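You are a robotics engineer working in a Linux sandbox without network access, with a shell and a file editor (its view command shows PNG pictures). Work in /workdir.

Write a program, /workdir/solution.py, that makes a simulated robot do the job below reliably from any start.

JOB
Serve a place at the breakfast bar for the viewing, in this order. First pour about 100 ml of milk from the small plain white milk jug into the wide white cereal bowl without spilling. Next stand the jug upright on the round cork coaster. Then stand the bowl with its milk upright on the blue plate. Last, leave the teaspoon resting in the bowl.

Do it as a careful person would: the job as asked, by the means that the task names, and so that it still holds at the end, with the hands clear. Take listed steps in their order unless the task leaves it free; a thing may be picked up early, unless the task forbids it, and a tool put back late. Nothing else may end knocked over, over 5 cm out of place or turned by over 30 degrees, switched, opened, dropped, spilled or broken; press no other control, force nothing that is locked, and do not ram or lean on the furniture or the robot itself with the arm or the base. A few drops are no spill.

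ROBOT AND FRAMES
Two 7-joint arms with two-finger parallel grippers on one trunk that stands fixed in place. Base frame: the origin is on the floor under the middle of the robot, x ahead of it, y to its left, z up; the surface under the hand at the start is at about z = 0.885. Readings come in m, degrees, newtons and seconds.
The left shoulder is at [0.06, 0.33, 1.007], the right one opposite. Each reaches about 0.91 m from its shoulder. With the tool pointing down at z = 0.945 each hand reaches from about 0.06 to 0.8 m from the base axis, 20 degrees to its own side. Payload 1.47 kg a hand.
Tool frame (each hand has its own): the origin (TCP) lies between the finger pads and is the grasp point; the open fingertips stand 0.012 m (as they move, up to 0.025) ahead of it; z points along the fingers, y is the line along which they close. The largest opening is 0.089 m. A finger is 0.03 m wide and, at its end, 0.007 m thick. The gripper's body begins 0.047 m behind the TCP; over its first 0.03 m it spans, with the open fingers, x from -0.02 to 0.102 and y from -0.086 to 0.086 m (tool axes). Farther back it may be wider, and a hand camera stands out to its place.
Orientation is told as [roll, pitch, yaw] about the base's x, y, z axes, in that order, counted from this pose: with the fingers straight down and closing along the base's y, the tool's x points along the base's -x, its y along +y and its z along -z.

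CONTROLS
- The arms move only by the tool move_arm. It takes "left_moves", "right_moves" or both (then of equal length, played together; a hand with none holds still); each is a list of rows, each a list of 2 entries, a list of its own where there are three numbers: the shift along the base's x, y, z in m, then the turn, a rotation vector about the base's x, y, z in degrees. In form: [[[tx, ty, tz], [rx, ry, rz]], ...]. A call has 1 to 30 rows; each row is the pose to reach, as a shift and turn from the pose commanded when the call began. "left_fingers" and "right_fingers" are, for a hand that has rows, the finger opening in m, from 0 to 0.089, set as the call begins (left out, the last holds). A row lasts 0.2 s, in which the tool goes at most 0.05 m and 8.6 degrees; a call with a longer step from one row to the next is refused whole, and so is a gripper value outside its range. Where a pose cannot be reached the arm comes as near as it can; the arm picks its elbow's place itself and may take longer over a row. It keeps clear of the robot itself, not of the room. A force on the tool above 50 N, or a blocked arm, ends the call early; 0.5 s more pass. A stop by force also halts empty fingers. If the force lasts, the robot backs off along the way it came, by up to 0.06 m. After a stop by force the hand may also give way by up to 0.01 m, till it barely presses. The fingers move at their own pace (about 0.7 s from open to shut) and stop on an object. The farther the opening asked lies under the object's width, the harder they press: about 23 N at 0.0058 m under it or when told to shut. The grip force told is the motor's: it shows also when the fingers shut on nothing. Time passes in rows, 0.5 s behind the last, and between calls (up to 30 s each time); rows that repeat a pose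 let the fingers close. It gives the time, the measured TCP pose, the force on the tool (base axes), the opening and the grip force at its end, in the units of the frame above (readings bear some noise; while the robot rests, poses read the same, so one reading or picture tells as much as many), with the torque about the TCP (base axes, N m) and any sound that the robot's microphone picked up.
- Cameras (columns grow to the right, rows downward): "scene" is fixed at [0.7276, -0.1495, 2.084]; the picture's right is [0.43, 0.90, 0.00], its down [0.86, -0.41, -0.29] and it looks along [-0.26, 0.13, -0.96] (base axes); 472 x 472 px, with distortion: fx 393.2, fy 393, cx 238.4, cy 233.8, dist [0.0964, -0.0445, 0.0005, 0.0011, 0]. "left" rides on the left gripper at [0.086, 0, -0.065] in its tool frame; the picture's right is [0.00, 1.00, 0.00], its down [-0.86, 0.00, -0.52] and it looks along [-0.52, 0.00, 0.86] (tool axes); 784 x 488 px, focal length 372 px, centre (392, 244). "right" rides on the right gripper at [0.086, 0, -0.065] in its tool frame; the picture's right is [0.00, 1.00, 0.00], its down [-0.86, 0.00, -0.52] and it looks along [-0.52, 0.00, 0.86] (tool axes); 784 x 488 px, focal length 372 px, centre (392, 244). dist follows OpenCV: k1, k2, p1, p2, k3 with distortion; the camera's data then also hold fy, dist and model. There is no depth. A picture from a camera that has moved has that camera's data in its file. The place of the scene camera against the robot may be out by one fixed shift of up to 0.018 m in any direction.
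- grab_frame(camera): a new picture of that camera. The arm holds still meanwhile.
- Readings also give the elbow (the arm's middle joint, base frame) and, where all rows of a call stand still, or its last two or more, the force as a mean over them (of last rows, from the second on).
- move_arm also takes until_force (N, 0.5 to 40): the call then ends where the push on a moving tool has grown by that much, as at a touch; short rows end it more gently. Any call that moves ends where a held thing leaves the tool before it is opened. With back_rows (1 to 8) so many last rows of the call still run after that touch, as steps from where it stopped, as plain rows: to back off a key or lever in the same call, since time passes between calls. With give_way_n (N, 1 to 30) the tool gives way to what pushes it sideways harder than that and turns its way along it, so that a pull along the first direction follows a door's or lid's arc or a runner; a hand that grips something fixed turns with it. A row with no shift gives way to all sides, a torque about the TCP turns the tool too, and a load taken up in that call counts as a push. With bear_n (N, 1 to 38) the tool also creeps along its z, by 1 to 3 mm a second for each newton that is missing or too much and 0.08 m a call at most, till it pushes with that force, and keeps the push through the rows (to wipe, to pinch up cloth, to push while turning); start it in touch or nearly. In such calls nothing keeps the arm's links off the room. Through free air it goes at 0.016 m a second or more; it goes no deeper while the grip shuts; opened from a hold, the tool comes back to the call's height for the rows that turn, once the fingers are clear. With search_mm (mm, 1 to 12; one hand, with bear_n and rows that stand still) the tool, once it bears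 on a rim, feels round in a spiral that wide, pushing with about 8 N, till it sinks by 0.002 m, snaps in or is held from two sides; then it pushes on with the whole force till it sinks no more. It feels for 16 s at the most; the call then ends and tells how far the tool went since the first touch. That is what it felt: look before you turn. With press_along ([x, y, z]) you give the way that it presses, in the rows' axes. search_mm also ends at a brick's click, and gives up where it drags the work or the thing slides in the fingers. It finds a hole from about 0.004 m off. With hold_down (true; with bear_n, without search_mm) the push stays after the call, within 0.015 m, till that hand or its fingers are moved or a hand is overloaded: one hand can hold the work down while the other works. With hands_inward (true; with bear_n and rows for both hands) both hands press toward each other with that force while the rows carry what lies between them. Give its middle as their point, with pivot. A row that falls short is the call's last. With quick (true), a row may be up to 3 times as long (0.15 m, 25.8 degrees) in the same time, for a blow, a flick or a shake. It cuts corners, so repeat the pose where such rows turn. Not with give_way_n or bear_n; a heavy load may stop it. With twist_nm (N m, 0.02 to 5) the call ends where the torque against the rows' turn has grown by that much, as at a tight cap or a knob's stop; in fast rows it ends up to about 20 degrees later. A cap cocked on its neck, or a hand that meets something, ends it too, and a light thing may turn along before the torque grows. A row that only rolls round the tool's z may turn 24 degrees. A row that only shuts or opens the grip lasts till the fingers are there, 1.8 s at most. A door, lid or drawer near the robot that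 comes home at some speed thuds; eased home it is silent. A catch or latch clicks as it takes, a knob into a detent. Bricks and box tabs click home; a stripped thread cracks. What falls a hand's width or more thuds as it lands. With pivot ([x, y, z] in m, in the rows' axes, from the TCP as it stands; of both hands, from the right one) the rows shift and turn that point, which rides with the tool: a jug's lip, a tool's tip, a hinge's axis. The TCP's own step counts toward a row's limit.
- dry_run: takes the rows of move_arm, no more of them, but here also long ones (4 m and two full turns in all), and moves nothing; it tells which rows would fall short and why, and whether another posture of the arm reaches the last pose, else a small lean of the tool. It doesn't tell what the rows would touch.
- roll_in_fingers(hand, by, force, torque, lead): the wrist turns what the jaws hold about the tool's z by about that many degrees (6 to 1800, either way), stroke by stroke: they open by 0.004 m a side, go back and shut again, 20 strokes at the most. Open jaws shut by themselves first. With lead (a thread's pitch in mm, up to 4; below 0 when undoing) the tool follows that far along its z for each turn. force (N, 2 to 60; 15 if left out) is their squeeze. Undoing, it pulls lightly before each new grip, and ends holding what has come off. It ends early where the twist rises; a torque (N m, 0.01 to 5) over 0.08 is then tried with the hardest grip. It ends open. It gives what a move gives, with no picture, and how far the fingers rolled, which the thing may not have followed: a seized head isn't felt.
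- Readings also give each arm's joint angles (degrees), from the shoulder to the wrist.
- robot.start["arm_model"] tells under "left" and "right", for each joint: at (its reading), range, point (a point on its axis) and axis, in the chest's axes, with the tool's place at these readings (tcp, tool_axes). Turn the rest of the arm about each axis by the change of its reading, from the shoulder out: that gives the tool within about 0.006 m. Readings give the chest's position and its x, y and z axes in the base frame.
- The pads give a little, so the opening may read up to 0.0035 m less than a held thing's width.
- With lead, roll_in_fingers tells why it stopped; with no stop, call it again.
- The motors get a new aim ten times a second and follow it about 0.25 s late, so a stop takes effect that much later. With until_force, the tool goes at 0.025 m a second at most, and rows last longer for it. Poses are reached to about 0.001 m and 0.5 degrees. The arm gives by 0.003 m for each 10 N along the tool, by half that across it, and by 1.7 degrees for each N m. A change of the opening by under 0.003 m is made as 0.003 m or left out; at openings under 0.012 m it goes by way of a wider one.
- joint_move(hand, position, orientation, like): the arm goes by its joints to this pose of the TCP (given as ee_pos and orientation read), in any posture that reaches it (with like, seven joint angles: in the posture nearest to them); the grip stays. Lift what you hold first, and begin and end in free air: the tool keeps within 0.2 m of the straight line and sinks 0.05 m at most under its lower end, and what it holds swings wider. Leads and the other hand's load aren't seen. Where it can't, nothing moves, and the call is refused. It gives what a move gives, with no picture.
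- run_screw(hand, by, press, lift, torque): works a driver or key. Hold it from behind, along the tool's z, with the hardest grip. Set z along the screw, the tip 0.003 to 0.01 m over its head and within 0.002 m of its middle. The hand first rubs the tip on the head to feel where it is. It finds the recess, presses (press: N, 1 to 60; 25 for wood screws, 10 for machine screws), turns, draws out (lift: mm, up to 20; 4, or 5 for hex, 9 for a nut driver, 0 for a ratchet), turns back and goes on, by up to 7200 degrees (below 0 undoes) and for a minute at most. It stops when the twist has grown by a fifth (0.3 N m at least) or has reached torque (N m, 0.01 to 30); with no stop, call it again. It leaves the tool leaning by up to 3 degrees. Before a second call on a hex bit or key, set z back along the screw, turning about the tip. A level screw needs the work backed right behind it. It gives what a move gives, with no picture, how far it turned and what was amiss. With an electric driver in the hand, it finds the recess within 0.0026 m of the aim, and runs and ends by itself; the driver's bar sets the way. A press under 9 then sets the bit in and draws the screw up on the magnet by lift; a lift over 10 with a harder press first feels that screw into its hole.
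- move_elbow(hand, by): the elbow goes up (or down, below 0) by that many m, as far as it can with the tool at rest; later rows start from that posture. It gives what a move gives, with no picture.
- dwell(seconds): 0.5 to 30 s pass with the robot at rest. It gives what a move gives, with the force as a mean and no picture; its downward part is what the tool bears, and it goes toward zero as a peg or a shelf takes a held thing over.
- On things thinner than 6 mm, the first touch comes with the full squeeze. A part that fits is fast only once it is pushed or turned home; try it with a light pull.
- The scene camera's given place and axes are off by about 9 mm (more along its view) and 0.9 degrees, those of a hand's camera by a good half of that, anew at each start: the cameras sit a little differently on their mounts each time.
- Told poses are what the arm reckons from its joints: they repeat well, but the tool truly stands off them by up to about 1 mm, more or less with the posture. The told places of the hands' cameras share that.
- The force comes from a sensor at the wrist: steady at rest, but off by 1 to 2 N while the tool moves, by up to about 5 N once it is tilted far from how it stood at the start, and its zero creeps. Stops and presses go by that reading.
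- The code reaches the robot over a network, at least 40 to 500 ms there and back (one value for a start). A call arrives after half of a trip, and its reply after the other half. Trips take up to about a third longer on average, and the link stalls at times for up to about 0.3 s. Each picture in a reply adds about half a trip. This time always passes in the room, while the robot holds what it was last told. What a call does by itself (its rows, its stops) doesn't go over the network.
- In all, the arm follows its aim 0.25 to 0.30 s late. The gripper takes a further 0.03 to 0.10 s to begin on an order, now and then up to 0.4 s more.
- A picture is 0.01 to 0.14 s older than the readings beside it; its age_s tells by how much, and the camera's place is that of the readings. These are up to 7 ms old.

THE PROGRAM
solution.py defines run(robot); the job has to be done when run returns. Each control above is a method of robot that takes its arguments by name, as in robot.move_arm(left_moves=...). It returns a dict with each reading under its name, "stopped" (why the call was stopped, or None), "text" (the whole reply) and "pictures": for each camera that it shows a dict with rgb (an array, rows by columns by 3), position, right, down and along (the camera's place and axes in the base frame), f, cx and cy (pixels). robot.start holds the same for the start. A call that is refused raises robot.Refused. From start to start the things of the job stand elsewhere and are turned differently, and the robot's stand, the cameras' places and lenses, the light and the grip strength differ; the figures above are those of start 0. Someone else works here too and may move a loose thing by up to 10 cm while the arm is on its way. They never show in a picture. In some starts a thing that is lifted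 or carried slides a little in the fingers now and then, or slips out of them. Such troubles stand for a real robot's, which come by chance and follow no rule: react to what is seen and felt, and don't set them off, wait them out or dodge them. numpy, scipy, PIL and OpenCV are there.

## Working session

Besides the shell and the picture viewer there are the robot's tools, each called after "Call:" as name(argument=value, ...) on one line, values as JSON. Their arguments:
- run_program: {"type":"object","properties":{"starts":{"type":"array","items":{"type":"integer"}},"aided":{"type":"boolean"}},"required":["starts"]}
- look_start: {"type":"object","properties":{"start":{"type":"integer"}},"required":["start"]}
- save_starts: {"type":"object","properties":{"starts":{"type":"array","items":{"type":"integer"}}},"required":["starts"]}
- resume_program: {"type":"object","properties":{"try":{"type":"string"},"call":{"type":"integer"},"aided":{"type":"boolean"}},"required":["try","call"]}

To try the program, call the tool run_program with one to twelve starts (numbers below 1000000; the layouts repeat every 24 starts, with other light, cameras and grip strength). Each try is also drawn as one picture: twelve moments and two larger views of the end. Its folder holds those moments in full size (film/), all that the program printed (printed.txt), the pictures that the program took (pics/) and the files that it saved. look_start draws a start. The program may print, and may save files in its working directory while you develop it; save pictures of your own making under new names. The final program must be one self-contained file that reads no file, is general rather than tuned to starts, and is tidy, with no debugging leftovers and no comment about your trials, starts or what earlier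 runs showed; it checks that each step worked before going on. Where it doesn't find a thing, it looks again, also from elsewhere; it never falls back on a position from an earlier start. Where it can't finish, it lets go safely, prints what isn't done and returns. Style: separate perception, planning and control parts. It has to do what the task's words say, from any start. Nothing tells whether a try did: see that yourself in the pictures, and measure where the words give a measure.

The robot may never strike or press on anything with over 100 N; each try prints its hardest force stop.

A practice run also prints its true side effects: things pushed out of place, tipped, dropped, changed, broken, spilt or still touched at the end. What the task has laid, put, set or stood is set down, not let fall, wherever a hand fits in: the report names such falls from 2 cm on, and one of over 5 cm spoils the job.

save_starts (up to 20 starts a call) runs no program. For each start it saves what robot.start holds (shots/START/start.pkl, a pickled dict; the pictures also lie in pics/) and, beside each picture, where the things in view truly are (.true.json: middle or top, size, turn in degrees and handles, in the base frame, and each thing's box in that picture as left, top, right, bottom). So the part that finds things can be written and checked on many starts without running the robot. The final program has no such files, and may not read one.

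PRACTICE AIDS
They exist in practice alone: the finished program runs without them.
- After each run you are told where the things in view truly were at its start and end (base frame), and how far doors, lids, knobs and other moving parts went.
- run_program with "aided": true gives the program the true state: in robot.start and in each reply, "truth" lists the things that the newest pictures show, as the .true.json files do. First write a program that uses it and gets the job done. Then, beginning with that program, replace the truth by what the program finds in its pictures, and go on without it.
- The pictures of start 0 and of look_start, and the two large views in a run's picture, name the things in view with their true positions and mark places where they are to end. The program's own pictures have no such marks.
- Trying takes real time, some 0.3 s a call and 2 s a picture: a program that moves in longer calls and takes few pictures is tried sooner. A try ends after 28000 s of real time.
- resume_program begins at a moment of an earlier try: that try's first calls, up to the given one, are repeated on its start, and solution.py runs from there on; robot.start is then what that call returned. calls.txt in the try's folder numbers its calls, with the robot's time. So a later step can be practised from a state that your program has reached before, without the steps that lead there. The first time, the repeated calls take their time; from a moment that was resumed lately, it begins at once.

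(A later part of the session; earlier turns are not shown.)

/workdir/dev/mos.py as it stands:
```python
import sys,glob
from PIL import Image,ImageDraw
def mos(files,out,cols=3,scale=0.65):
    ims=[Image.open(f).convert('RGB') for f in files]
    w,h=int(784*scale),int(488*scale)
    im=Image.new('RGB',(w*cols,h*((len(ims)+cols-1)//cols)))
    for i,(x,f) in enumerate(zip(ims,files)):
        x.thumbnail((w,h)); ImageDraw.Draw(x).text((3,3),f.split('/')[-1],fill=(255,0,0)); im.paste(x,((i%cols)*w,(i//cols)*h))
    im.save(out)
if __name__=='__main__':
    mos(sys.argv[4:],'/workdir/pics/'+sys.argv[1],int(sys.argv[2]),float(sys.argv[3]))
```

View /workdir/pics/scenes0.png

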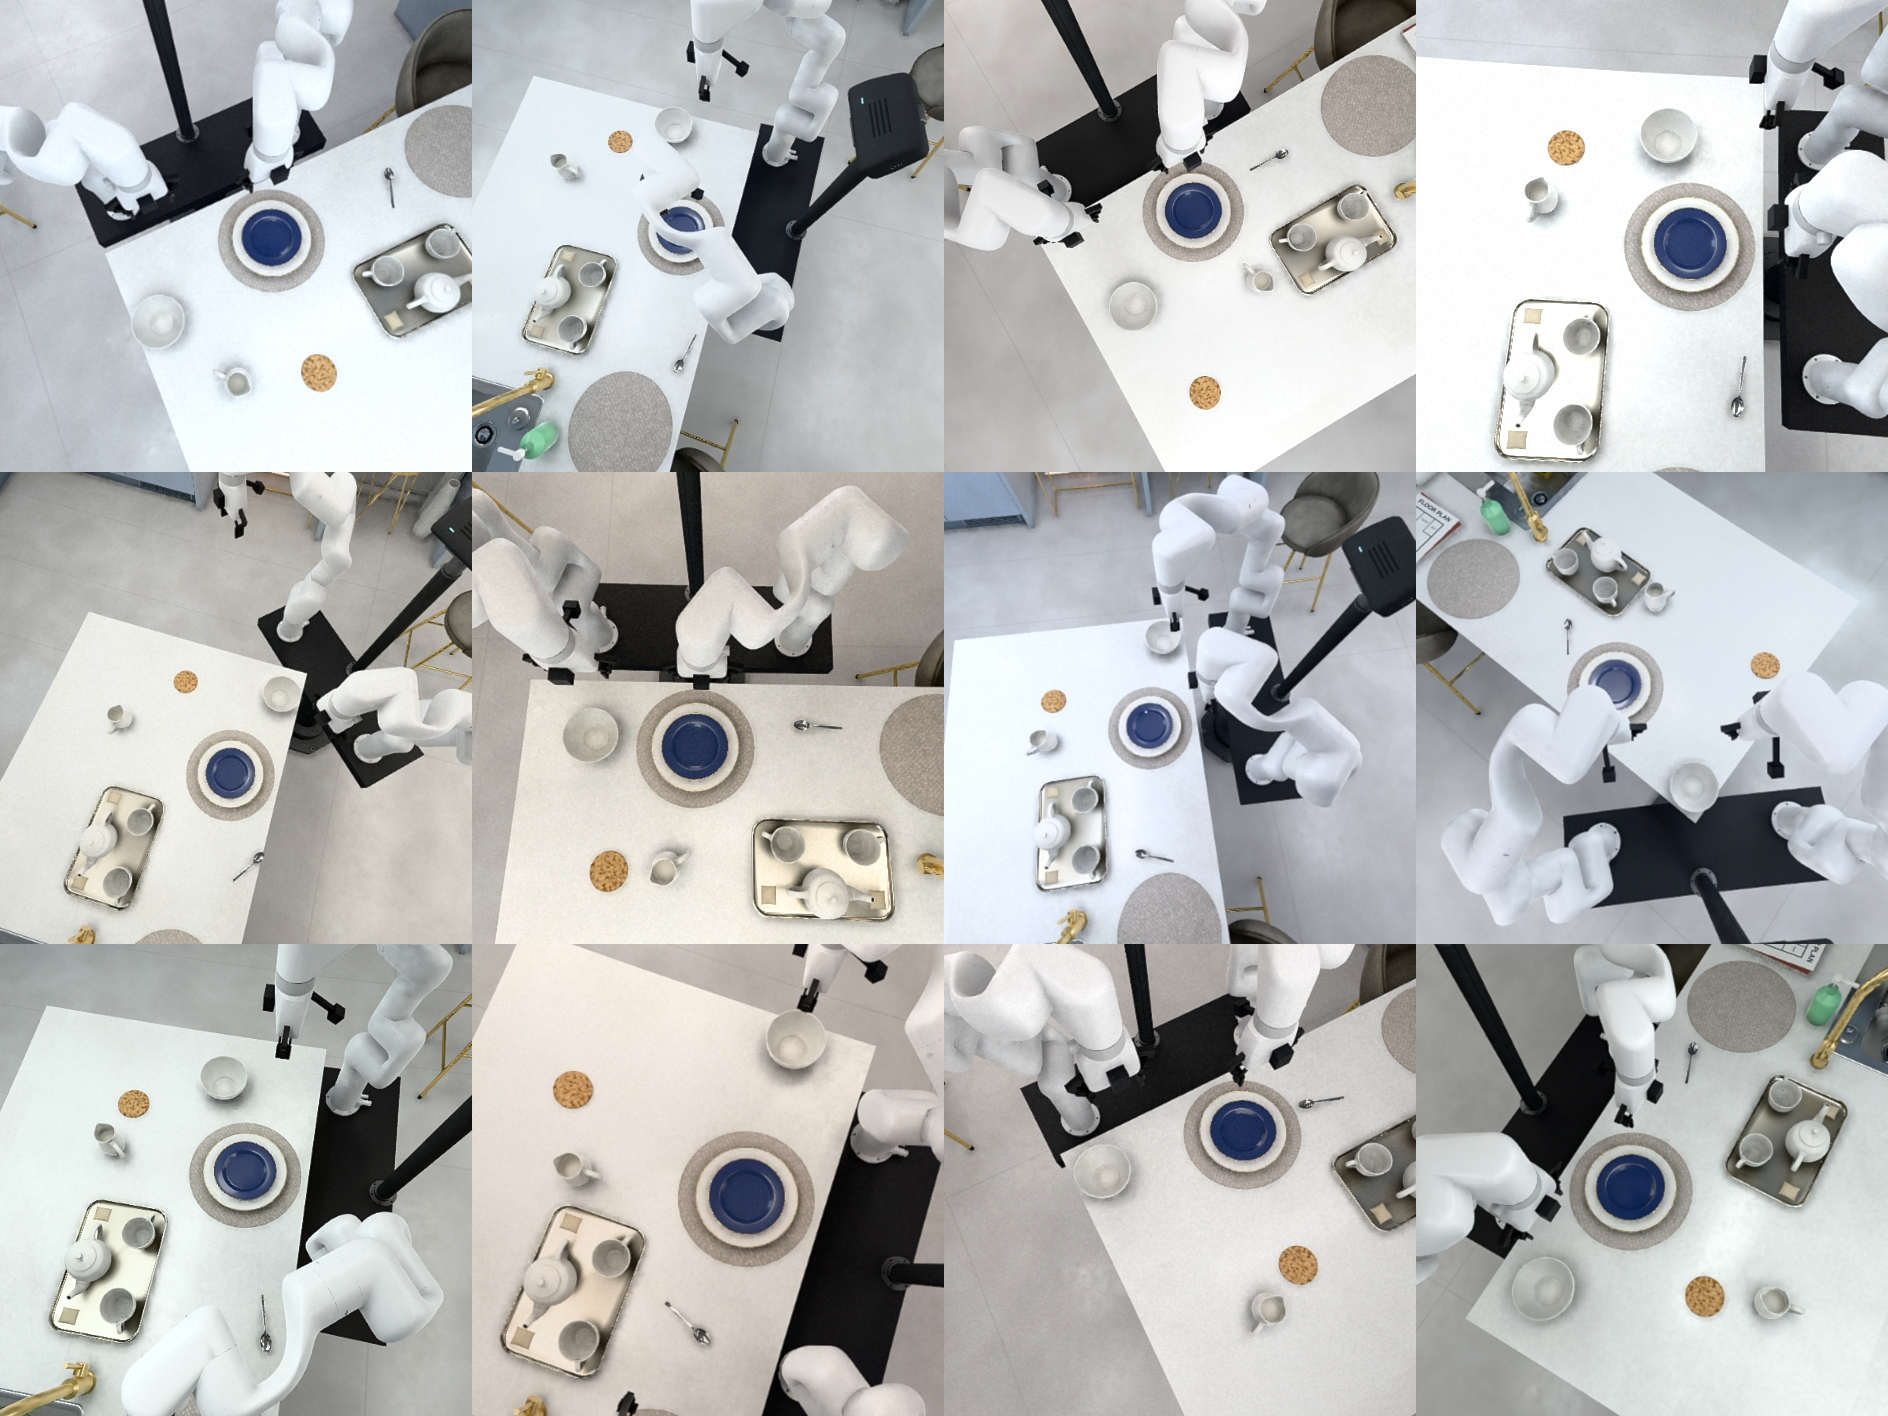

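```bash
cd /workdir; python3 tools_dump.py | head -60; cat tools_dump.py; python3 - <<'E'
import pickle
d=pickle.load(open('shots/0/start.pkl','rb'))
print([k for k in d]); print(d['arm_model'])
import json
print(json.dumps(json.load(open('shots/0/pics/000_scene.true.json')))[:3000])
E
cat runs/007_start9/printed.txt | head -50; ls runs/007_start9 runs/007_start9/pics | head -80
```

```text
 0 L[0.39 0.06 1.22] R[ 0.33 -0.21  1.23]  |cere [0.538, -0.346, 0.919] 100.0 |milk [0.768, -0.227, 0.935] -141.0 |coas [0.861, 0.002, 0.888] -7.0 |side [0.45, 0.065, 0.903] -90.0 |teas [0.469, 0.489, 0.892] 156.0 ['dinner plate', 'round place mat']
 1 L[0.36 0.14 1.21] R[ 0.34 -0.2   1.27]  |cere [0.493, -0.233, 0.919] -105.0 |milk [0.828, 0.052, 0.935] 163.0 |coas [0.698, -0.133, 0.888] 100.0 |side [0.35, 0.165, 0.903] -90.0 |teas [0.209, 0.582, 0.892] 75.0 ['dinner plate', 'round place mat']
 2 L[0.31 0.07 1.25] R[ 0.32 -0.23  1.19]  |cere [0.568, -0.252, 0.919] -43.0 |milk [0.683, 0.126, 0.935] -163.0 |coas [0.921, -0.199, 0.888] -8.0 |side [0.4, 0.065, 0.903] -90.0 |teas [0.382, 0.368, 0.892] 86.0 ['dinner plate', 'round place mat']
 3 L[0.31 0.07 1.28] R[ 0.33 -0.2   1.24]  |cere [0.52, -0.26, 0.919] 89.0 |milk [0.838, -0.06, 0.935] 73.0 |coas [0.794, -0.234, 0.888] 27.0 |side [0.45, 0.015, 0.903] -90.0 |teas [0.317, 0.353, 0.892] 80.0 ['dinner plate', 'round place mat']
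 4 L[0.35 0.18 1.24] R[ 0.28 -0.53  1.29]  |cere [0.327, -0.018, 0.919] -178.0 |milk [0.934, -0.22, 0.935] 41.0 |coas [0.636, -0.267, 0.888] -64.0 |side [0.647, 0.152, 0.903] -135.0 |teas [0.74, 0.46, 0.892] -170.0 []
 5 L[0.32 0.04 1.16] R[ 0.33 -0.2   1.24]  |cere [0.43, -0.267, 0.919] 140.0 |milk [0.755, -0.033, 0.935] 123.0 |coas [0.783, -0.204, 0.888] 155.0 |side [0.45, 0.015, 0.903] -90.0 |teas [0.384, 0.366, 0.892] -92.0 ['dinner plate', 'round place mat']
 6 L[0.29 0.13 1.27] R[ 0.36 -0.16  1.23]  |cere [0.404, -0.247, 0.919] -65.0 |milk [0.911, 0.14, 0.935] 41.0 |coas [0.882, -0.043, 0.888] -86.0 |side [0.5, 0.115, 0.903] -90.0 |teas [0.528, 0.582, 0.892] -20.0 ['dinner plate', 'round place mat']
 7 L[0.33 0.21 1.26] R[ 0.3  -0.11  1.29]  |cere [0.205, 0.004, 0.919] 56.0 |milk [0.877, 0.027, 0.935] -84.0 |coas [0.589, -0.309, 0.888] 32.0 |side [0.576, 0.223, 0.903] -135.0 |teas [0.785, 0.376, 0.892] -5.0 ['dinner plate', 'round place mat']
 8 L[0.38 0.58 1.18] R[ 0.29 -0.13  1.27]  |cere [0.469, -0.216, 0.919] -123.0 |milk [0.746, 0.066, 0.935] 141.0 |coas [0.745, -0.103, 0.888] -25.0 |side [0.35, 0.065, 0.903] -90.0 |teas [0.225, 0.471, 0.892] 104.0 ['round place mat', 'tap lever', 'teacup', 'washing-up liquid pump', 'washing-up liquid bottle', 'dinner plate', 'teapot lid', 'tea tray']
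 9 L[0.44 0.47 1.16] R[ 0.37 -0.41  1.22]  |cere [0.364, -0.442, 0.919] -31.0 |milk [0.742, 0.047, 0.935] -180.0 |coas [0.857, -0.149, 0.888] -82.0 |side [0.35, -0.035, 0.903] -90.0 |teas [0.387, 0.292, 0.892] 158.0 ['tap lever', 'teacup', 'washing-up liquid pump', 'round place mat', 'teapot lid', 'washing-up liquid bottle', 'tea tray', 'teapot', 'tea bag', 'plug']
10 L[0.39 0.05 1.22] R[ 0.32 -0.23  1.27]  |cere [0.336, -0.338, 0.919] 130.0 |milk [0.848, -0.151, 0.935] -66.0 |coas [0.791, 0.001, 0.888] -92.0 |side [0.4, 0.065, 0.903] -90.0 |teas [0.427, 0.317, 0.892] -107.0 ['dinner plate', 'round place mat']
11 L[ 0.32 -0.02  1.16] R[ 0.3  -0.35  1.28]  |cere [0.304, -0.471, 0.919] -113.0 |milk [0.819, -0.227, 0.935] 11.0 |coas [0.657, -0.291, 0.888] -115.0 |side [0.35, -0.135, 0.903] -90.0 |teas [0.307, 0.294, 0.892] 108.0 ['dinner plate', 'round place mat', 'teacup']
12 L[0.31 0.07 1.24] R[ 0.34 -0.19  1.23]  |cere [0.374, -0.151, 0.919] 52.0 |milk [0.708, -0.124, 0.935] -116.0 |coas [0.782, -0.435, 0.888] -139.0 |side [0.576, 0.081, 0.903] -135.0 |teas [0.731, 0.365, 0.892] -27.0 ['dinner plate', 'round place mat']
13 L[0.36 0.16 1.22] R[ 0.35 -0.17  1.25]  |cere [0.505, -0.202, 0.919] -145.0 |milk [0.759, 0.05, 0.935] 161.0 |coas [0.848, -0.086, 0.888] -89.0 |side [0.4, 0.115, 0.903] -90.0 |teas [0.332, 0.421, 0.892] -176.0 ['dinner plate', 'round place mat']
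14 L[0.41 0.53 1.16] R[ 0.34 -0.2   1.23]  |cere [0.647, -0.409, 0.919] -103.0 |milk [0.828, 0.071, 0.935] -179.0 |coas [0.764, -0.068, 0.888] -19.0 |side [0.45, 0.015, 0.903] -90.0 |teas [0.362, 0.427, 0.892] 133.0 ['round place mat', 'teacup', 'tap lever', 'washing-up liquid pump', 'dinner plate', 'washing-up liquid bottle']
15 L[0.29 0.27 1.2 ] R[ 0.39 -0.07  1.19]  |cere [0.383, -0.05, 0.919] 173.0 |milk [0.604, 0.252, 0.935] 17.0 |coas [0.831, -0.007, 0.888] -39.0 |side [0.35, 0.365, 0.903] -90.0 |teas [0.413, 0.776, 0.892] -9.0 ['dinner plate', 'round place mat']
16 L[0.47 0.64 1.16] R[ 0.35 -0.17  1.26]  |cere [0.385, -0.227, 0.919] 61.0 |milk [0.806, 0.098, 0.935] -7.0 |coas [0.797, -0.139, 0.888] -139.0 |side [0.45, 0.115, 0.903] -90.0 |teas [0.441, 0.41, 0.892] 27.0 ['round place mat', 'tap lever', 'teacup', 'washing-up liquid pump', 'washing-up liquid bottle', 'teapot lid', 'tea tray', 'teapot', 'tea bag']
17 L[0.35 0.17 1.26] R[ 0.31 -0.1   1.29]  |cere [0.289, -0.095, 0.919] -101.0 |milk [0.764, 0.198, 0.935] 153.0 |coas [0.853, -0.045, 0.888] -55.0 |side [0.35, 0.165, 0.903] -90.0 |teas [0.302, 0.398, 0.892] 179.0 ['dinner plate', 'round place mat']
18 L[0.38 0.1  1.24] R[ 0.3  -0.25  1.26]  |cere [0.543, -0.333, 0.919] -123.0 |milk [0.851, -0.003, 0.935] 175.0 |coas [0.719, -0.135, 0.888] -82.0 |side [0.45, 0.065, 0.903] -90.0 |teas [0.333, 0.464, 0.892] 70.0 ['dinner plate', 'round place mat']
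19 L[0.34 0.4  1.16] R[ 0.29 -0.36  1.28]  |cere [0.263, -0.453, 0.919] -178.0 |milk [0.842, -0.15, 0.935] -106.0 |coas [0.712, -0.377, 0.888] -14.0 |side [0.35, -0.035, 0.903] -90.0 |teas [0.329, 0.418, 0.892] -37.0 ['teacup', 'round place mat', 'tap lever', 'teapot lid', 'washing-up liquid pump', 'tea tray', 'teapot']
20 L[0.42 0.51 1.2 ] R[ 0.28 -0.27  1.22]  |cere [0.481, -0.354, 0.919] 141.0 |milk [0.858, 0.072, 0.935] 40.0 |coas [0.7, -0.341, 0.888] 16.0 |side [0.45, 0.015, 0.903] -90.0 |teas [0.514, 0.36, 0.892] 161.0 ['round place mat', 'teacup', 'tap lever', 'washing-up liquid pump']
21 L[0.34 0.4  1.16] R[ 0.35 -0.44  1.19]  |cere [0.289, -0.456, 0.919] 178.0 |milk [0.836, -0.024, 0.935] 136.0 |coas [0.684, -0.325, 0.888] -85.0 |side [0.35, -0.035, 0.903] -90.0 |teas [0.298, 0.404, 0.892] -151.0 ['teacup', 'round place mat', 'tap lever', 'teapot lid', 'washing-up liquid pump', 'tea tray', 'teapot']
22 L[0.42 0.5  1.22] R[ 0.3  -0.25  1.29]  |cere [0.525, -0.397, 0.919] -161.0 |milk [0.821, -0.027, 0.935] 65.0 |coas [0.82, -0.234, 0.888] -36.0 |side [0.5, 0.015, 0.903] -90.0 |teas [0.585, 0.367, 0.892] -83.0 ['round place mat', 'teacup']
23 L[0.29 0.13 1.26] R[ 0.34 -0.2   1.26]  |cere [0.291, -0.057, 0.919] -46.0 |milk [0.875, -0.189, 0.935] -70.0 |coas [0.711, -0.427, 0.888] 59.0 |side [0.647, 0.152, 0.903] -135.0 |teas [0.771, 0.473, 0.892] 148.0 []
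24 L[0.38 0.1  1.2 ] R[ 0.31 -0.23  1.18]  |cere [0.538, -0.346, 0.919] 100.0 |milk [0.768, -0.227, 0.935] -141.0 |coas [0.861, 0.002, 0.888] -7.0 |side [0.45, 0.065, 0.903] -90.0 |teas [0.469, 0.489, 0.892] 156.0 ['dinner plate', 'round place mat']
import json,pickle,glob,numpy as np
for s in range(25):
    d=pickle.load(open(f'shots/{s}/start.pkl','rb'))
    T={}
    for c in ['left','right','scene']:
        for t in json.load(open(f'shots/{s}/pics/000_{c}.true.json'))['things']:
            if 'size' in t or t['name'] not in T: T[t['name']]=t
    o=f"{s:2d} L{np.round(d['left_ee_pos'],2)} R{np.round(d['right_ee_pos'],2)} "
    for n in ('cereal bowl','milk jug','coaster','side plate','teaspoon'):
        t=T.get(n)
        if t is None: o+=f' {n}:NONE'; continue
        o+=f" |{n[:4]} {t.get('centre',t)} {t.get('yaw')}"
    print(o, [n for n in T if n not in ('milk jug','cereal bowl','coaster','side plate','teaspoon')])
['stopped', 'text', 'clock', 'left_ee_pos', 'left_orientation', 'left_force', 'left_ft_torque', 'left_finger_gap', 'left_finger_force', 'left_joint angles', 'left_elbow', 'right_ee_pos', 'right_orientation', 'right_force', 'right_ft_torque', 'right_finger_gap', 'right_finger_force', 'right_joint angles', 'right_elbow', 'chest position', 'chest axes', 'pictures', 'arm_model']
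{'left': {'at': [33.81, -2.78, 5.38, 76.95, 0.28, 105.83, -140.81], 'range': [[-175.0, 175.0], [-116.0, 118.0], [-175.0, 175.0], [-3.0, 181.0], [-175.0, 175.0], [-95.0, 178.0], [-175.0, 175.0]], 'point': [[0.06, 0.33, 0.0], [0.06, 0.33, 0.0], [0.0482, 0.3379, 0.2927], [0.0888, 0.3048, 0.2952], [0.3274, 0.1093, 0.4632], [0.3274, 0.1093, 0.4632], [0.3862, 0.0612, 0.3661]], 'axis': [[0.0, 0.0, -1.0], [0.5565, 0.8309, 0.0], [0.0403, -0.027, -0.9988], [0.6318, 0.7751, 0.0045], [-0.745, 0.6088, -0.2727], [0.6328, 0.7743, -0.0001], [0.0002, 0.0, 1.0]], 'slides': [False, False, False, False, False, False, False], 'tcp': [0.3862, 0.0612, 0.2163], 'tool_axes': [[-1.0, 0.0012, 0.0002], [0.0012, 1.0, 0.0], [-0.0002, 0.0, -1.0]]}, 'right': {'at': [74.28, -32.35, -28.05, 95.43, -15.84, 112.97, -136.19], 'range': [[-175.0, 175.0], [-116.0, 118.0], [-175.0, 175.0], [-3.0, 181.0], [-175.0, 175.0], [-95.0, 178.0], [-175.0, 175.0]], 'point': [[0.06, -0.33, 0.0], [0.06, -0.33, 0.0], [0.0175, -0.4809, 0.2475], [0.0519, -0.4499, 0.2723], [0.2734, -0.2674, 0.4746], [0.2734, -0.2674, 0.4746], [0.3283, -0.2149, 0.3776]], 'axis': [[0.0, 0.0, 1.0], [-0.9626, 0.271, 0.0], [-0.145, -0.5151, 0.8448], [-0.7419, 0.6215, 0.2516], [0.6654, 0.6363, 0.3903], [-0.6912, 0.7226, 0.0004], [-0.0002, 0.0003, -1.0]], 'slides': [False, False, False, False, False, False, False], 'tcp': [0.3283, -0.2148, 0.2278], 'tool_axes': [[-1.0, 0.0014, 0.0002], [0.0014, 1.0, 0.0003], [-0.0002, 0.0003, -1.0]]}}
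{"time_s": 0.0, "things": [{"name": "milk jug", "centre": [0.768, -0.227, 0.935], "size": [0.115, 0.075, 0.1], "yaw": -141.0, "tilt": 0, "foot_top_z": [0.885, 0.985], "handles": [[0.726, -0.26, 0.949]], "box": [212, 367, 251, 398]}, {"name": "cereal bowl", "centre": [0.538, -0.346, 0.919], "size": [0.15, 0.148, 0.068], "yaw": 100.0, "tilt": 0, "foot_top_z": [0.885, 0.953], "box": [131, 295, 184, 349]}, {"name": "coaster", "centre": [0.861, 0.002, 0.888], "size": [0.1, 0.1, 0.006], "yaw": -7.0, "tilt": 0, "foot_top_z": [0.885, 0.891], "box": [301, 354, 337, 392]}, {"name": "side plate", "centre": [0.45, 0.065, 0.903], "size": [0.19, 0.19, 0.02], "yaw": -90.0, "tilt": 0, "foot_top_z": [0.893, 0.913], "box": [241, 208, 302, 266]}, {"name": "teaspoon", "centre": [0.469, 0.489, 0.892], "size": [0.14, 0.029, 0.014], "yaw": 156.0, "tilt": 0, "foot_top_z": [0.885, 0.899], "handles": [[0.487, 0.481, 0.892]], "box": [384, 167, 395, 208]}, {"name": "dinner plate", "centre": [0.45, 0.065, 0.899], "size": [0.25, 0.25, 0.022], "yaw": -90.0, "tilt": 0, "foot_top_z": [0.888, 0.91], "box": [231, 200, 312, 277]}, {"name": "round place mat", "centre": [0.45, 0.065, 0.886], "size": [0.34, 0.34, 0.003], "yaw": -90.0, "tilt": 0, "foot_top_z": [0.885, 0.888], "box": [218, 189, 325, 293]}]}
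([-0.81, 0.33, -2.46], [-0.04, -0.02, -0.06], 0.0619, 222.2)
STOPPED stopped in row 15 (right hand): the force on the tool changed by as much as was asked; the commanded pose now lies on the row's line, as far along as the tool got
clock: 225.9
left_ee_pos: [0.3004, 0.4, 1.2497]
left_orientation: [0.1, 9.8, -160.0]
left_force: [0.4, -0.3, -0.1]
left_ft_torque: [0.05, 0.06, 0.01]
left_finger_gap: 0.0888
left_finger_force: 0.0
left_joint angles: [-12.9, -39.4, -1.1, 104.7, -1.7, 104.9, 5.6]
left_elbow: [-0.082, 0.2991, 1.2669]
right_ee_pos: [0.8512, -0.1502, 0.9817]
right_orientation: [-0.2, 48.0, -167.0]
right_force: [-0.3, 0.5, -0.9]
right_ft_torque: [-0.04, -0.03, -0.06]
right_finger_gap: 0.0619
right_finger_force: 25.3
right_joint angles: [22.3, 44.1, -12.4, 74.3, 22.5, 15.1, -15.2]
right_elbow: [0.2869, -0.2489, 1.1821]
right joints allow a turn about the tool's z of: [210.0, -200.0]
chest position: [-0.0, -0.0, 1.007]
chest axes: [[1.0, 0.0, 0.0], [0.0, 1.0, 0.0], [0.0, 0.0, 1.0]]
stopped in row 15 (right hand): the force on the tool changed by as much as was asked; the commanded pose now lies on the row's line, as far along as the tool got
([-0.67, 0.36, -1.6], [-0.03, -0.01, -0.04], 0.0619, 227.1)
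{'name': 'milk jug', 'centre': [0.845, -0.154, 0.941], 'size': [0.115, 0.075, 0.1], 'yaw': -166.0, 'tilt': 0, 'foot_top_z': [0.891, 0.991], 'handles': [[0.793, -0.167, 0.954]]}
empty ([-0.66, 0.82, 0.43], [-0.11, -0.13, 0.04], 0.0397, 245.8)
(0.0115, 27.9) ([-1.37, 0.77, 0.36], [-0.11, -0.33, 0.03], 0.0115, 249.1)
{'name': 'cereal bowl', 'centre': [0.36, -0.443, 0.919], 'size': [0.15, 0.148, 0.068], 'yaw': -31.0, 'tilt': 0, 'foot_top_z': [0.885, 0.953]}
held ([-0.72, 0.79, -3.91], [-0.1, -0.43, 0.04], 0.0115, 251.9)
{'name': 'cereal bowl', 'centre': [0.361, -0.442, 0.961], 'size': [0.15, 0.148, 0.068], 'yaw': -31.0, 'tilt': 1, 'foot_top_z': [0.926, 0.996]}
{'name': 'cereal bowl', 'centre': [0.348, -0.037, 0.99], 'size': [0.15, 0.148, 0.068], 'yaw': 29.0, 'tilt': 0, 'foot_top_z': [0.955, 1.024]} ([-0.74, 0.56, -3.86], [0.22, -0.27, 0.06], 0.0115, 261.5)
STOPPED stopped in row 23 (right hand): the force on the tool changed by as much as was asked; the commanded pose now lies on the row's line, as far along as the tool got
clock: 266.7
left_ee_pos: [0.3004, 0.4, 1.2497]
left_orientation: [0.1, 9.8, -160.0]
left_force: [0.2, -0.3, -0.2]
left_ft_torque: [0.04, 0.02, 0.01]
left_finger_gap: 0.0888
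left_finger_force: 0.0
left_joint angles: [-12.9, -39.4, -1.2, 104.7, -1.7, 104.9, 5.6]
left_elbow: [-0.082, 0.2991, 1.2669]
right_ee_pos: [0.3857, 0.026, 0.9596]
right_orientation: [20.0, -0.1, 150.0]
right_force: [-0.7, 0.9, -2.7]
right_ft_torque: [0.19, -0.27, 0.06]
right_finger_gap: 0.0115
right_finger_force: 28.1
right_joint angles: [50.1, 19.2, -0.9, 91.6, -3.3, 88.9, 79.8]
right_elbow: [0.1539, -0.2192, 1.2661]
right joints allow a turn about the tool's z of: [100.0, -260.0]
runs/007_start9:
calls.txt
film
film.png
pics
printed.txt
solution.py

runs/007_start9/pics:
147_right.json
147_right.png
152_right.json
152_right.png
160_right.json
160_right.png
164_right.json
164_right.png
168_right.json
168_right.png
172_right.json
172_right.png
176_right.json
176_right.png
179_right.json
179_right.png
184_right.json
184_right.png
187_right.json
187_right.png
191_left.json
191_left.png
195_left.json
195_left.png
201_left.json
201_left.png
203_left.json
203_left.png
207_left.json
207_left.png
209_left.json
209_left.png
211_left.json
211_left.png
214_left.json
214_left.png
```

```bash
cd /workdir; python3 dev/mos.py m0.png 4 0.6 runs/007_start9/pics/*.png; ls runs/006_start9/pics/*.png | tr '\n' ' '; python3 dev/mos.py m1.png 4 0.6 $(ls runs/006_start9/pics/*.png | head -20); cat runs/006_start9/printed.txt | cut -c1-200 | head -100
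```

```text
runs/006_start9/pics/000_left.png runs/006_start9/pics/000_right.png runs/006_start9/pics/000_scene.png runs/006_start9/pics/004_right.png runs/006_start9/pics/006_right.png runs/006_start9/pics/032_right.png runs/006_start9/pics/036_right.png runs/006_start9/pics/039_right.png runs/006_start9/pics/046_right.png runs/006_start9/pics/047_left.png runs/006_start9/pics/051_left.png runs/006_start9/pics/056_right.png runs/006_start9/pics/060_right.png runs/006_start9/pics/064_left.png runs/006_start9/pics/068_right.png runs/006_start9/pics/072_right.png runs/006_start9/pics/076_left.png runs/006_start9/pics/080_right.png runs/006_start9/pics/084_right.png runs/006_start9/pics/088_left.png runs/006_start9/pics/092_right.png runs/006_start9/pics/096_right.png runs/006_start9/pics/100_left.png runs/006_start9/pics/104_right.png runs/006_start9/pics/108_right.png runs/006_start9/pics/111_left.png runs/006_start9/pics/116_right.png runs/006_start9/pics/120_right.png runs/006_start9/pics/123_left.png runs/006_start9/pics/128_right.png runs/006_start9/pics/131_right.png runs/006_start9/pics/135_left.png runs/006_start9/pics/139_right.png runs/006_start9/pics/142_right.png 0.11 (0.0619, 28.1) [-0.5, 0.5, 0.2]
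0.102 (0.0619, 27.5) [-0.5, 0.0, 0.2]
0.094 (0.0619, 27.6) [-0.3, 0.1, 0.5]
0.086 (0.0636, 28.1) [-0.2, 0.3, 0.4]
0.078 (0.0664, 27.6) [0.3, -1.8, 0.7]
0.07 (0.068, 28.0) [-2.7, -1.0, 4.3]
empty ([-0.25, -0.02, 0.29], [0.01, 0.0, 0.0], 0.0888, 48.3)
(0.0624, 27.6)
held ([-0.32, 0.0, -3.48], [0.0, 0.03, -0.02], 0.0624, 53.5)
[31.9, -57.4, -2.8, 155.0, -50.8, 85.5, 96.1]
before ([-0.31, -0.13, -3.44], [0.05, -0.01, 0.05], 0.0624, 72.7)
35 [35.0, -53.2, -24.2, 141.5, -31.8, 86.7, 80.6]
    ([-0.33, 0.12, -3.54], [-0.09, -0.08, 0.01], 0.0619, 78.7)
    ([-0.33, 0.1, -3.54], [-0.09, -0.07, 0.01], 0.0619, 79.9)
    ([-0.34, 0.09, -3.55], [-0.08, -0.08, 0.01], 0.0619, 81.1)
after 35 ([-0.45, -0.05, -3.48], [0.04, -0.02, 0.05], 0.0619, 87.2)
{'name': 'milk jug', 'centre': [0.328, -0.38, 1.028], 'size': [0.115, 0.075, 0.1], 'yaw': 121.0, 'tilt': 1, 'foot_top_z': [0.977, 1.079], 'handles': [[0.3, -0.334, 1.04]]} {'name': 'cereal bowl', 'cen
before ([-0.45, -0.02, -3.49], [0.05, -0.04, 0.06], 0.0619, 88.5)
45 [37.2, -51.2, -31.8, 138.5, -27.3, 87.4, 76.7]
    ([-0.15, 0.19, -3.45], [-0.13, -0.1, 0.0], 0.0619, 94.7)
    ([-0.18, 0.22, -3.48], [-0.13, -0.07, 0.01], 0.0619, 95.9)
    ([-0.18, 0.25, -3.51], [-0.16, -0.09, 0.0], 0.0619, 97.1)
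after 45 ([-0.46, -0.02, -3.46], [0.05, -0.02, 0.04], 0.0619, 103.2)
{'name': 'milk jug', 'centre': [0.327, -0.38, 1.029], 'size': [0.115, 0.075, 0.1], 'yaw': 121.0, 'tilt': 1, 'foot_top_z': [0.978, 1.08], 'handles': [[0.3, -0.334, 1.041]]} {'name': 'cereal bowl', 'cen
before ([-0.46, -0.01, -3.49], [0.04, -0.05, 0.06], 0.0619, 104.5)
50 [37.9, -49.3, -35.6, 136.8, -24.5, 87.6, 74.1]
    ([-0.28, 0.28, -3.42], [-0.16, -0.11, 0.01], 0.0619, 110.6)
    ([-0.31, 0.28, -3.44], [-0.15, -0.09, 0.01], 0.0619, 111.8)
    ([-0.32, 0.26, -3.44], [-0.15, -0.12, 0.01], 0.0619, 113.1)
after 50 ([-0.48, 0.01, -3.42], [0.05, -0.03, 0.06], 0.0619, 119.1)
{'name': 'milk jug', 'centre': [0.328, -0.38, 1.028], 'size': [0.115, 0.075, 0.1], 'yaw': 121.0, 'tilt': 1, 'foot_top_z': [0.976, 1.079], 'handles': [[0.3, -0.334, 1.04]]} {'name': 'cereal bowl', 'cen
before ([-0.5, 0.06, -3.46], [0.03, -0.02, 0.03], 0.0619, 120.5)
55 [38.2, -47.8, -39.3, 135.4, -21.6, 87.6, 71.4]
    ([-0.37, 0.34, -3.34], [-0.18, -0.13, 0.0], 0.0619, 126.5)
    ([-0.42, 0.3, -3.34], [-0.18, -0.13, 0.0], 0.0619, 127.7)
    ([-0.41, 0.26, -3.3], [-0.18, -0.13, 0.0], 0.0619, 128.9)
after 55 ([-0.62, -0.1, -3.28], [0.1, -0.04, 0.08], 0.0619, 135.0)
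{'name': 'milk jug', 'centre': [0.328, -0.38, 1.028], 'size': [0.115, 0.075, 0.1], 'yaw': 121.0, 'tilt': 1, 'foot_top_z': [0.977, 1.08], 'handles': [[0.3, -0.334, 1.041]]} {'name': 'cereal bowl', 'cen
before ([-0.61, -0.1, -3.31], [0.08, -0.02, 0.05], 0.0619, 136.3)
60 [39.9, -45.9, -43.3, 132.4, -18.5, 89.3, 68.8]
    ([-0.45, 0.19, -3.39], [-0.15, -0.14, -0.01], 0.0619, 142.4)
    ([-0.47, 0.21, -3.39], [-0.14, -0.13, -0.01], 0.0619, 143.6)
    ([-0.46, 0.27, -3.35], [-0.15, -0.14, -0.01], 0.0619, 144.8)
after 60 ([-0.7, -0.06, -3.13], [0.07, -0.04, 0.08], 0.0619, 150.9)
{'name': 'milk jug', 'centre': [0.328, -0.38, 1.028], 'size': [0.115, 0.075, 0.1], 'yaw': 121.0, 'tilt': 2, 'foot_top_z': [0.976, 1.08], 'handles': [[0.3, -0.334, 1.04]]} {'name': 'cereal bowl', 'cent
before ([-0.66, -0.03, -3.1], [0.07, -0.04, 0.07], 0.0619, 152.2)
65 [41.5, -43.7, -47.4, 129.4, -15.2, 91.2, 66.1]
    ([-0.43, 0.32, -2.92], [-0.18, -0.12, 0.0], 0.0619, 158.2)
    ([-0.43, 0.33, -2.88], [-0.18, -0.12, -0.01], 0.0619, 159.4)
    ([-0.45, 0.33, -2.87], [-0.17, -0.14, -0.02], 0.0619, 160.6)
after 65 ([-0.67, -0.05, -2.88], [0.06, -0.03, 0.07], 0.0619, 166.7)
{'name': 'milk jug', 'centre': [0.328, -0.38, 1.028], 'size': [0.115, 0.075, 0.1], 'yaw': 121.0, 'tilt': 2, 'foot_top_z': [0.977, 1.08], 'handles': [[0.3, -0.334, 1.04]]} {'name': 'cereal bowl', 'cent
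before ([-0.64, -0.03, -2.9], [0.06, -0.03, 0.06], 0.0619, 168.1)
70 [43.5, -41.8, -51.9, 126.5, -11.8, 93.2, 63.5]
    ([-0.51, 0.4, -2.7], [-0.19, -0.15, -0.02], 0.0619, 174.3)
    ([-0.49, 0.39, -2.63], [-0.19, -0.14, -0.02], 0.0619, 175.5)
    ([-0.47, 0.39, -2.65], [-0.17, -0.15, -0.02], 0.0619, 176.7)
after 70 ([-0.63, 0.1, -2.82], [0.02, -0.05, 0.06], 0.0619, 182.7)
{'name': 'milk jug', 'centre': [0.328, -0.38, 1.028], 'size': [0.115, 0.075, 0.1], 'yaw': 121.0, 'tilt': 2, 'foot_top_z': [0.977, 1.08], 'handles': [[0.301, -0.334, 1.041]]} {'name': 'cereal bowl', 'c
before ([-0.67, 0.1, -2.81], [0.02, -0.05, 0.07], 0.0619, 184.1)
75 [45.6, -39.1, -56.2, 123.6, -8.6, 95.4, 60.5]
    ([-0.49, 0.42, -2.52], [-0.2, -0.14, -0.01], 0.0619, 190.1)
    ([-0.5, 0.4, -2.49], [-0.18, -0.14, -0.02], 0.0619, 191.3)
    ([-0.5, 0.39, -2.46], [-0.2, -0.16, -0.02], 0.0619, 192.5)
after 75 ([-0.85, -0.09, -2.36], [0.07, -0.05, 0.1], 0.0619, 198.6)
{'name': 'milk jug', 'centre': [0.328, -0.38, 1.028], 'size': [0.115, 0.075, 0.1], 'yaw': 121.0, 'tilt': 1, 'foot_top_z': [0.977, 1.08], 'handles': [[0.3, -0.334, 1.041]]} {'name': 'cereal bowl', 'cen
```

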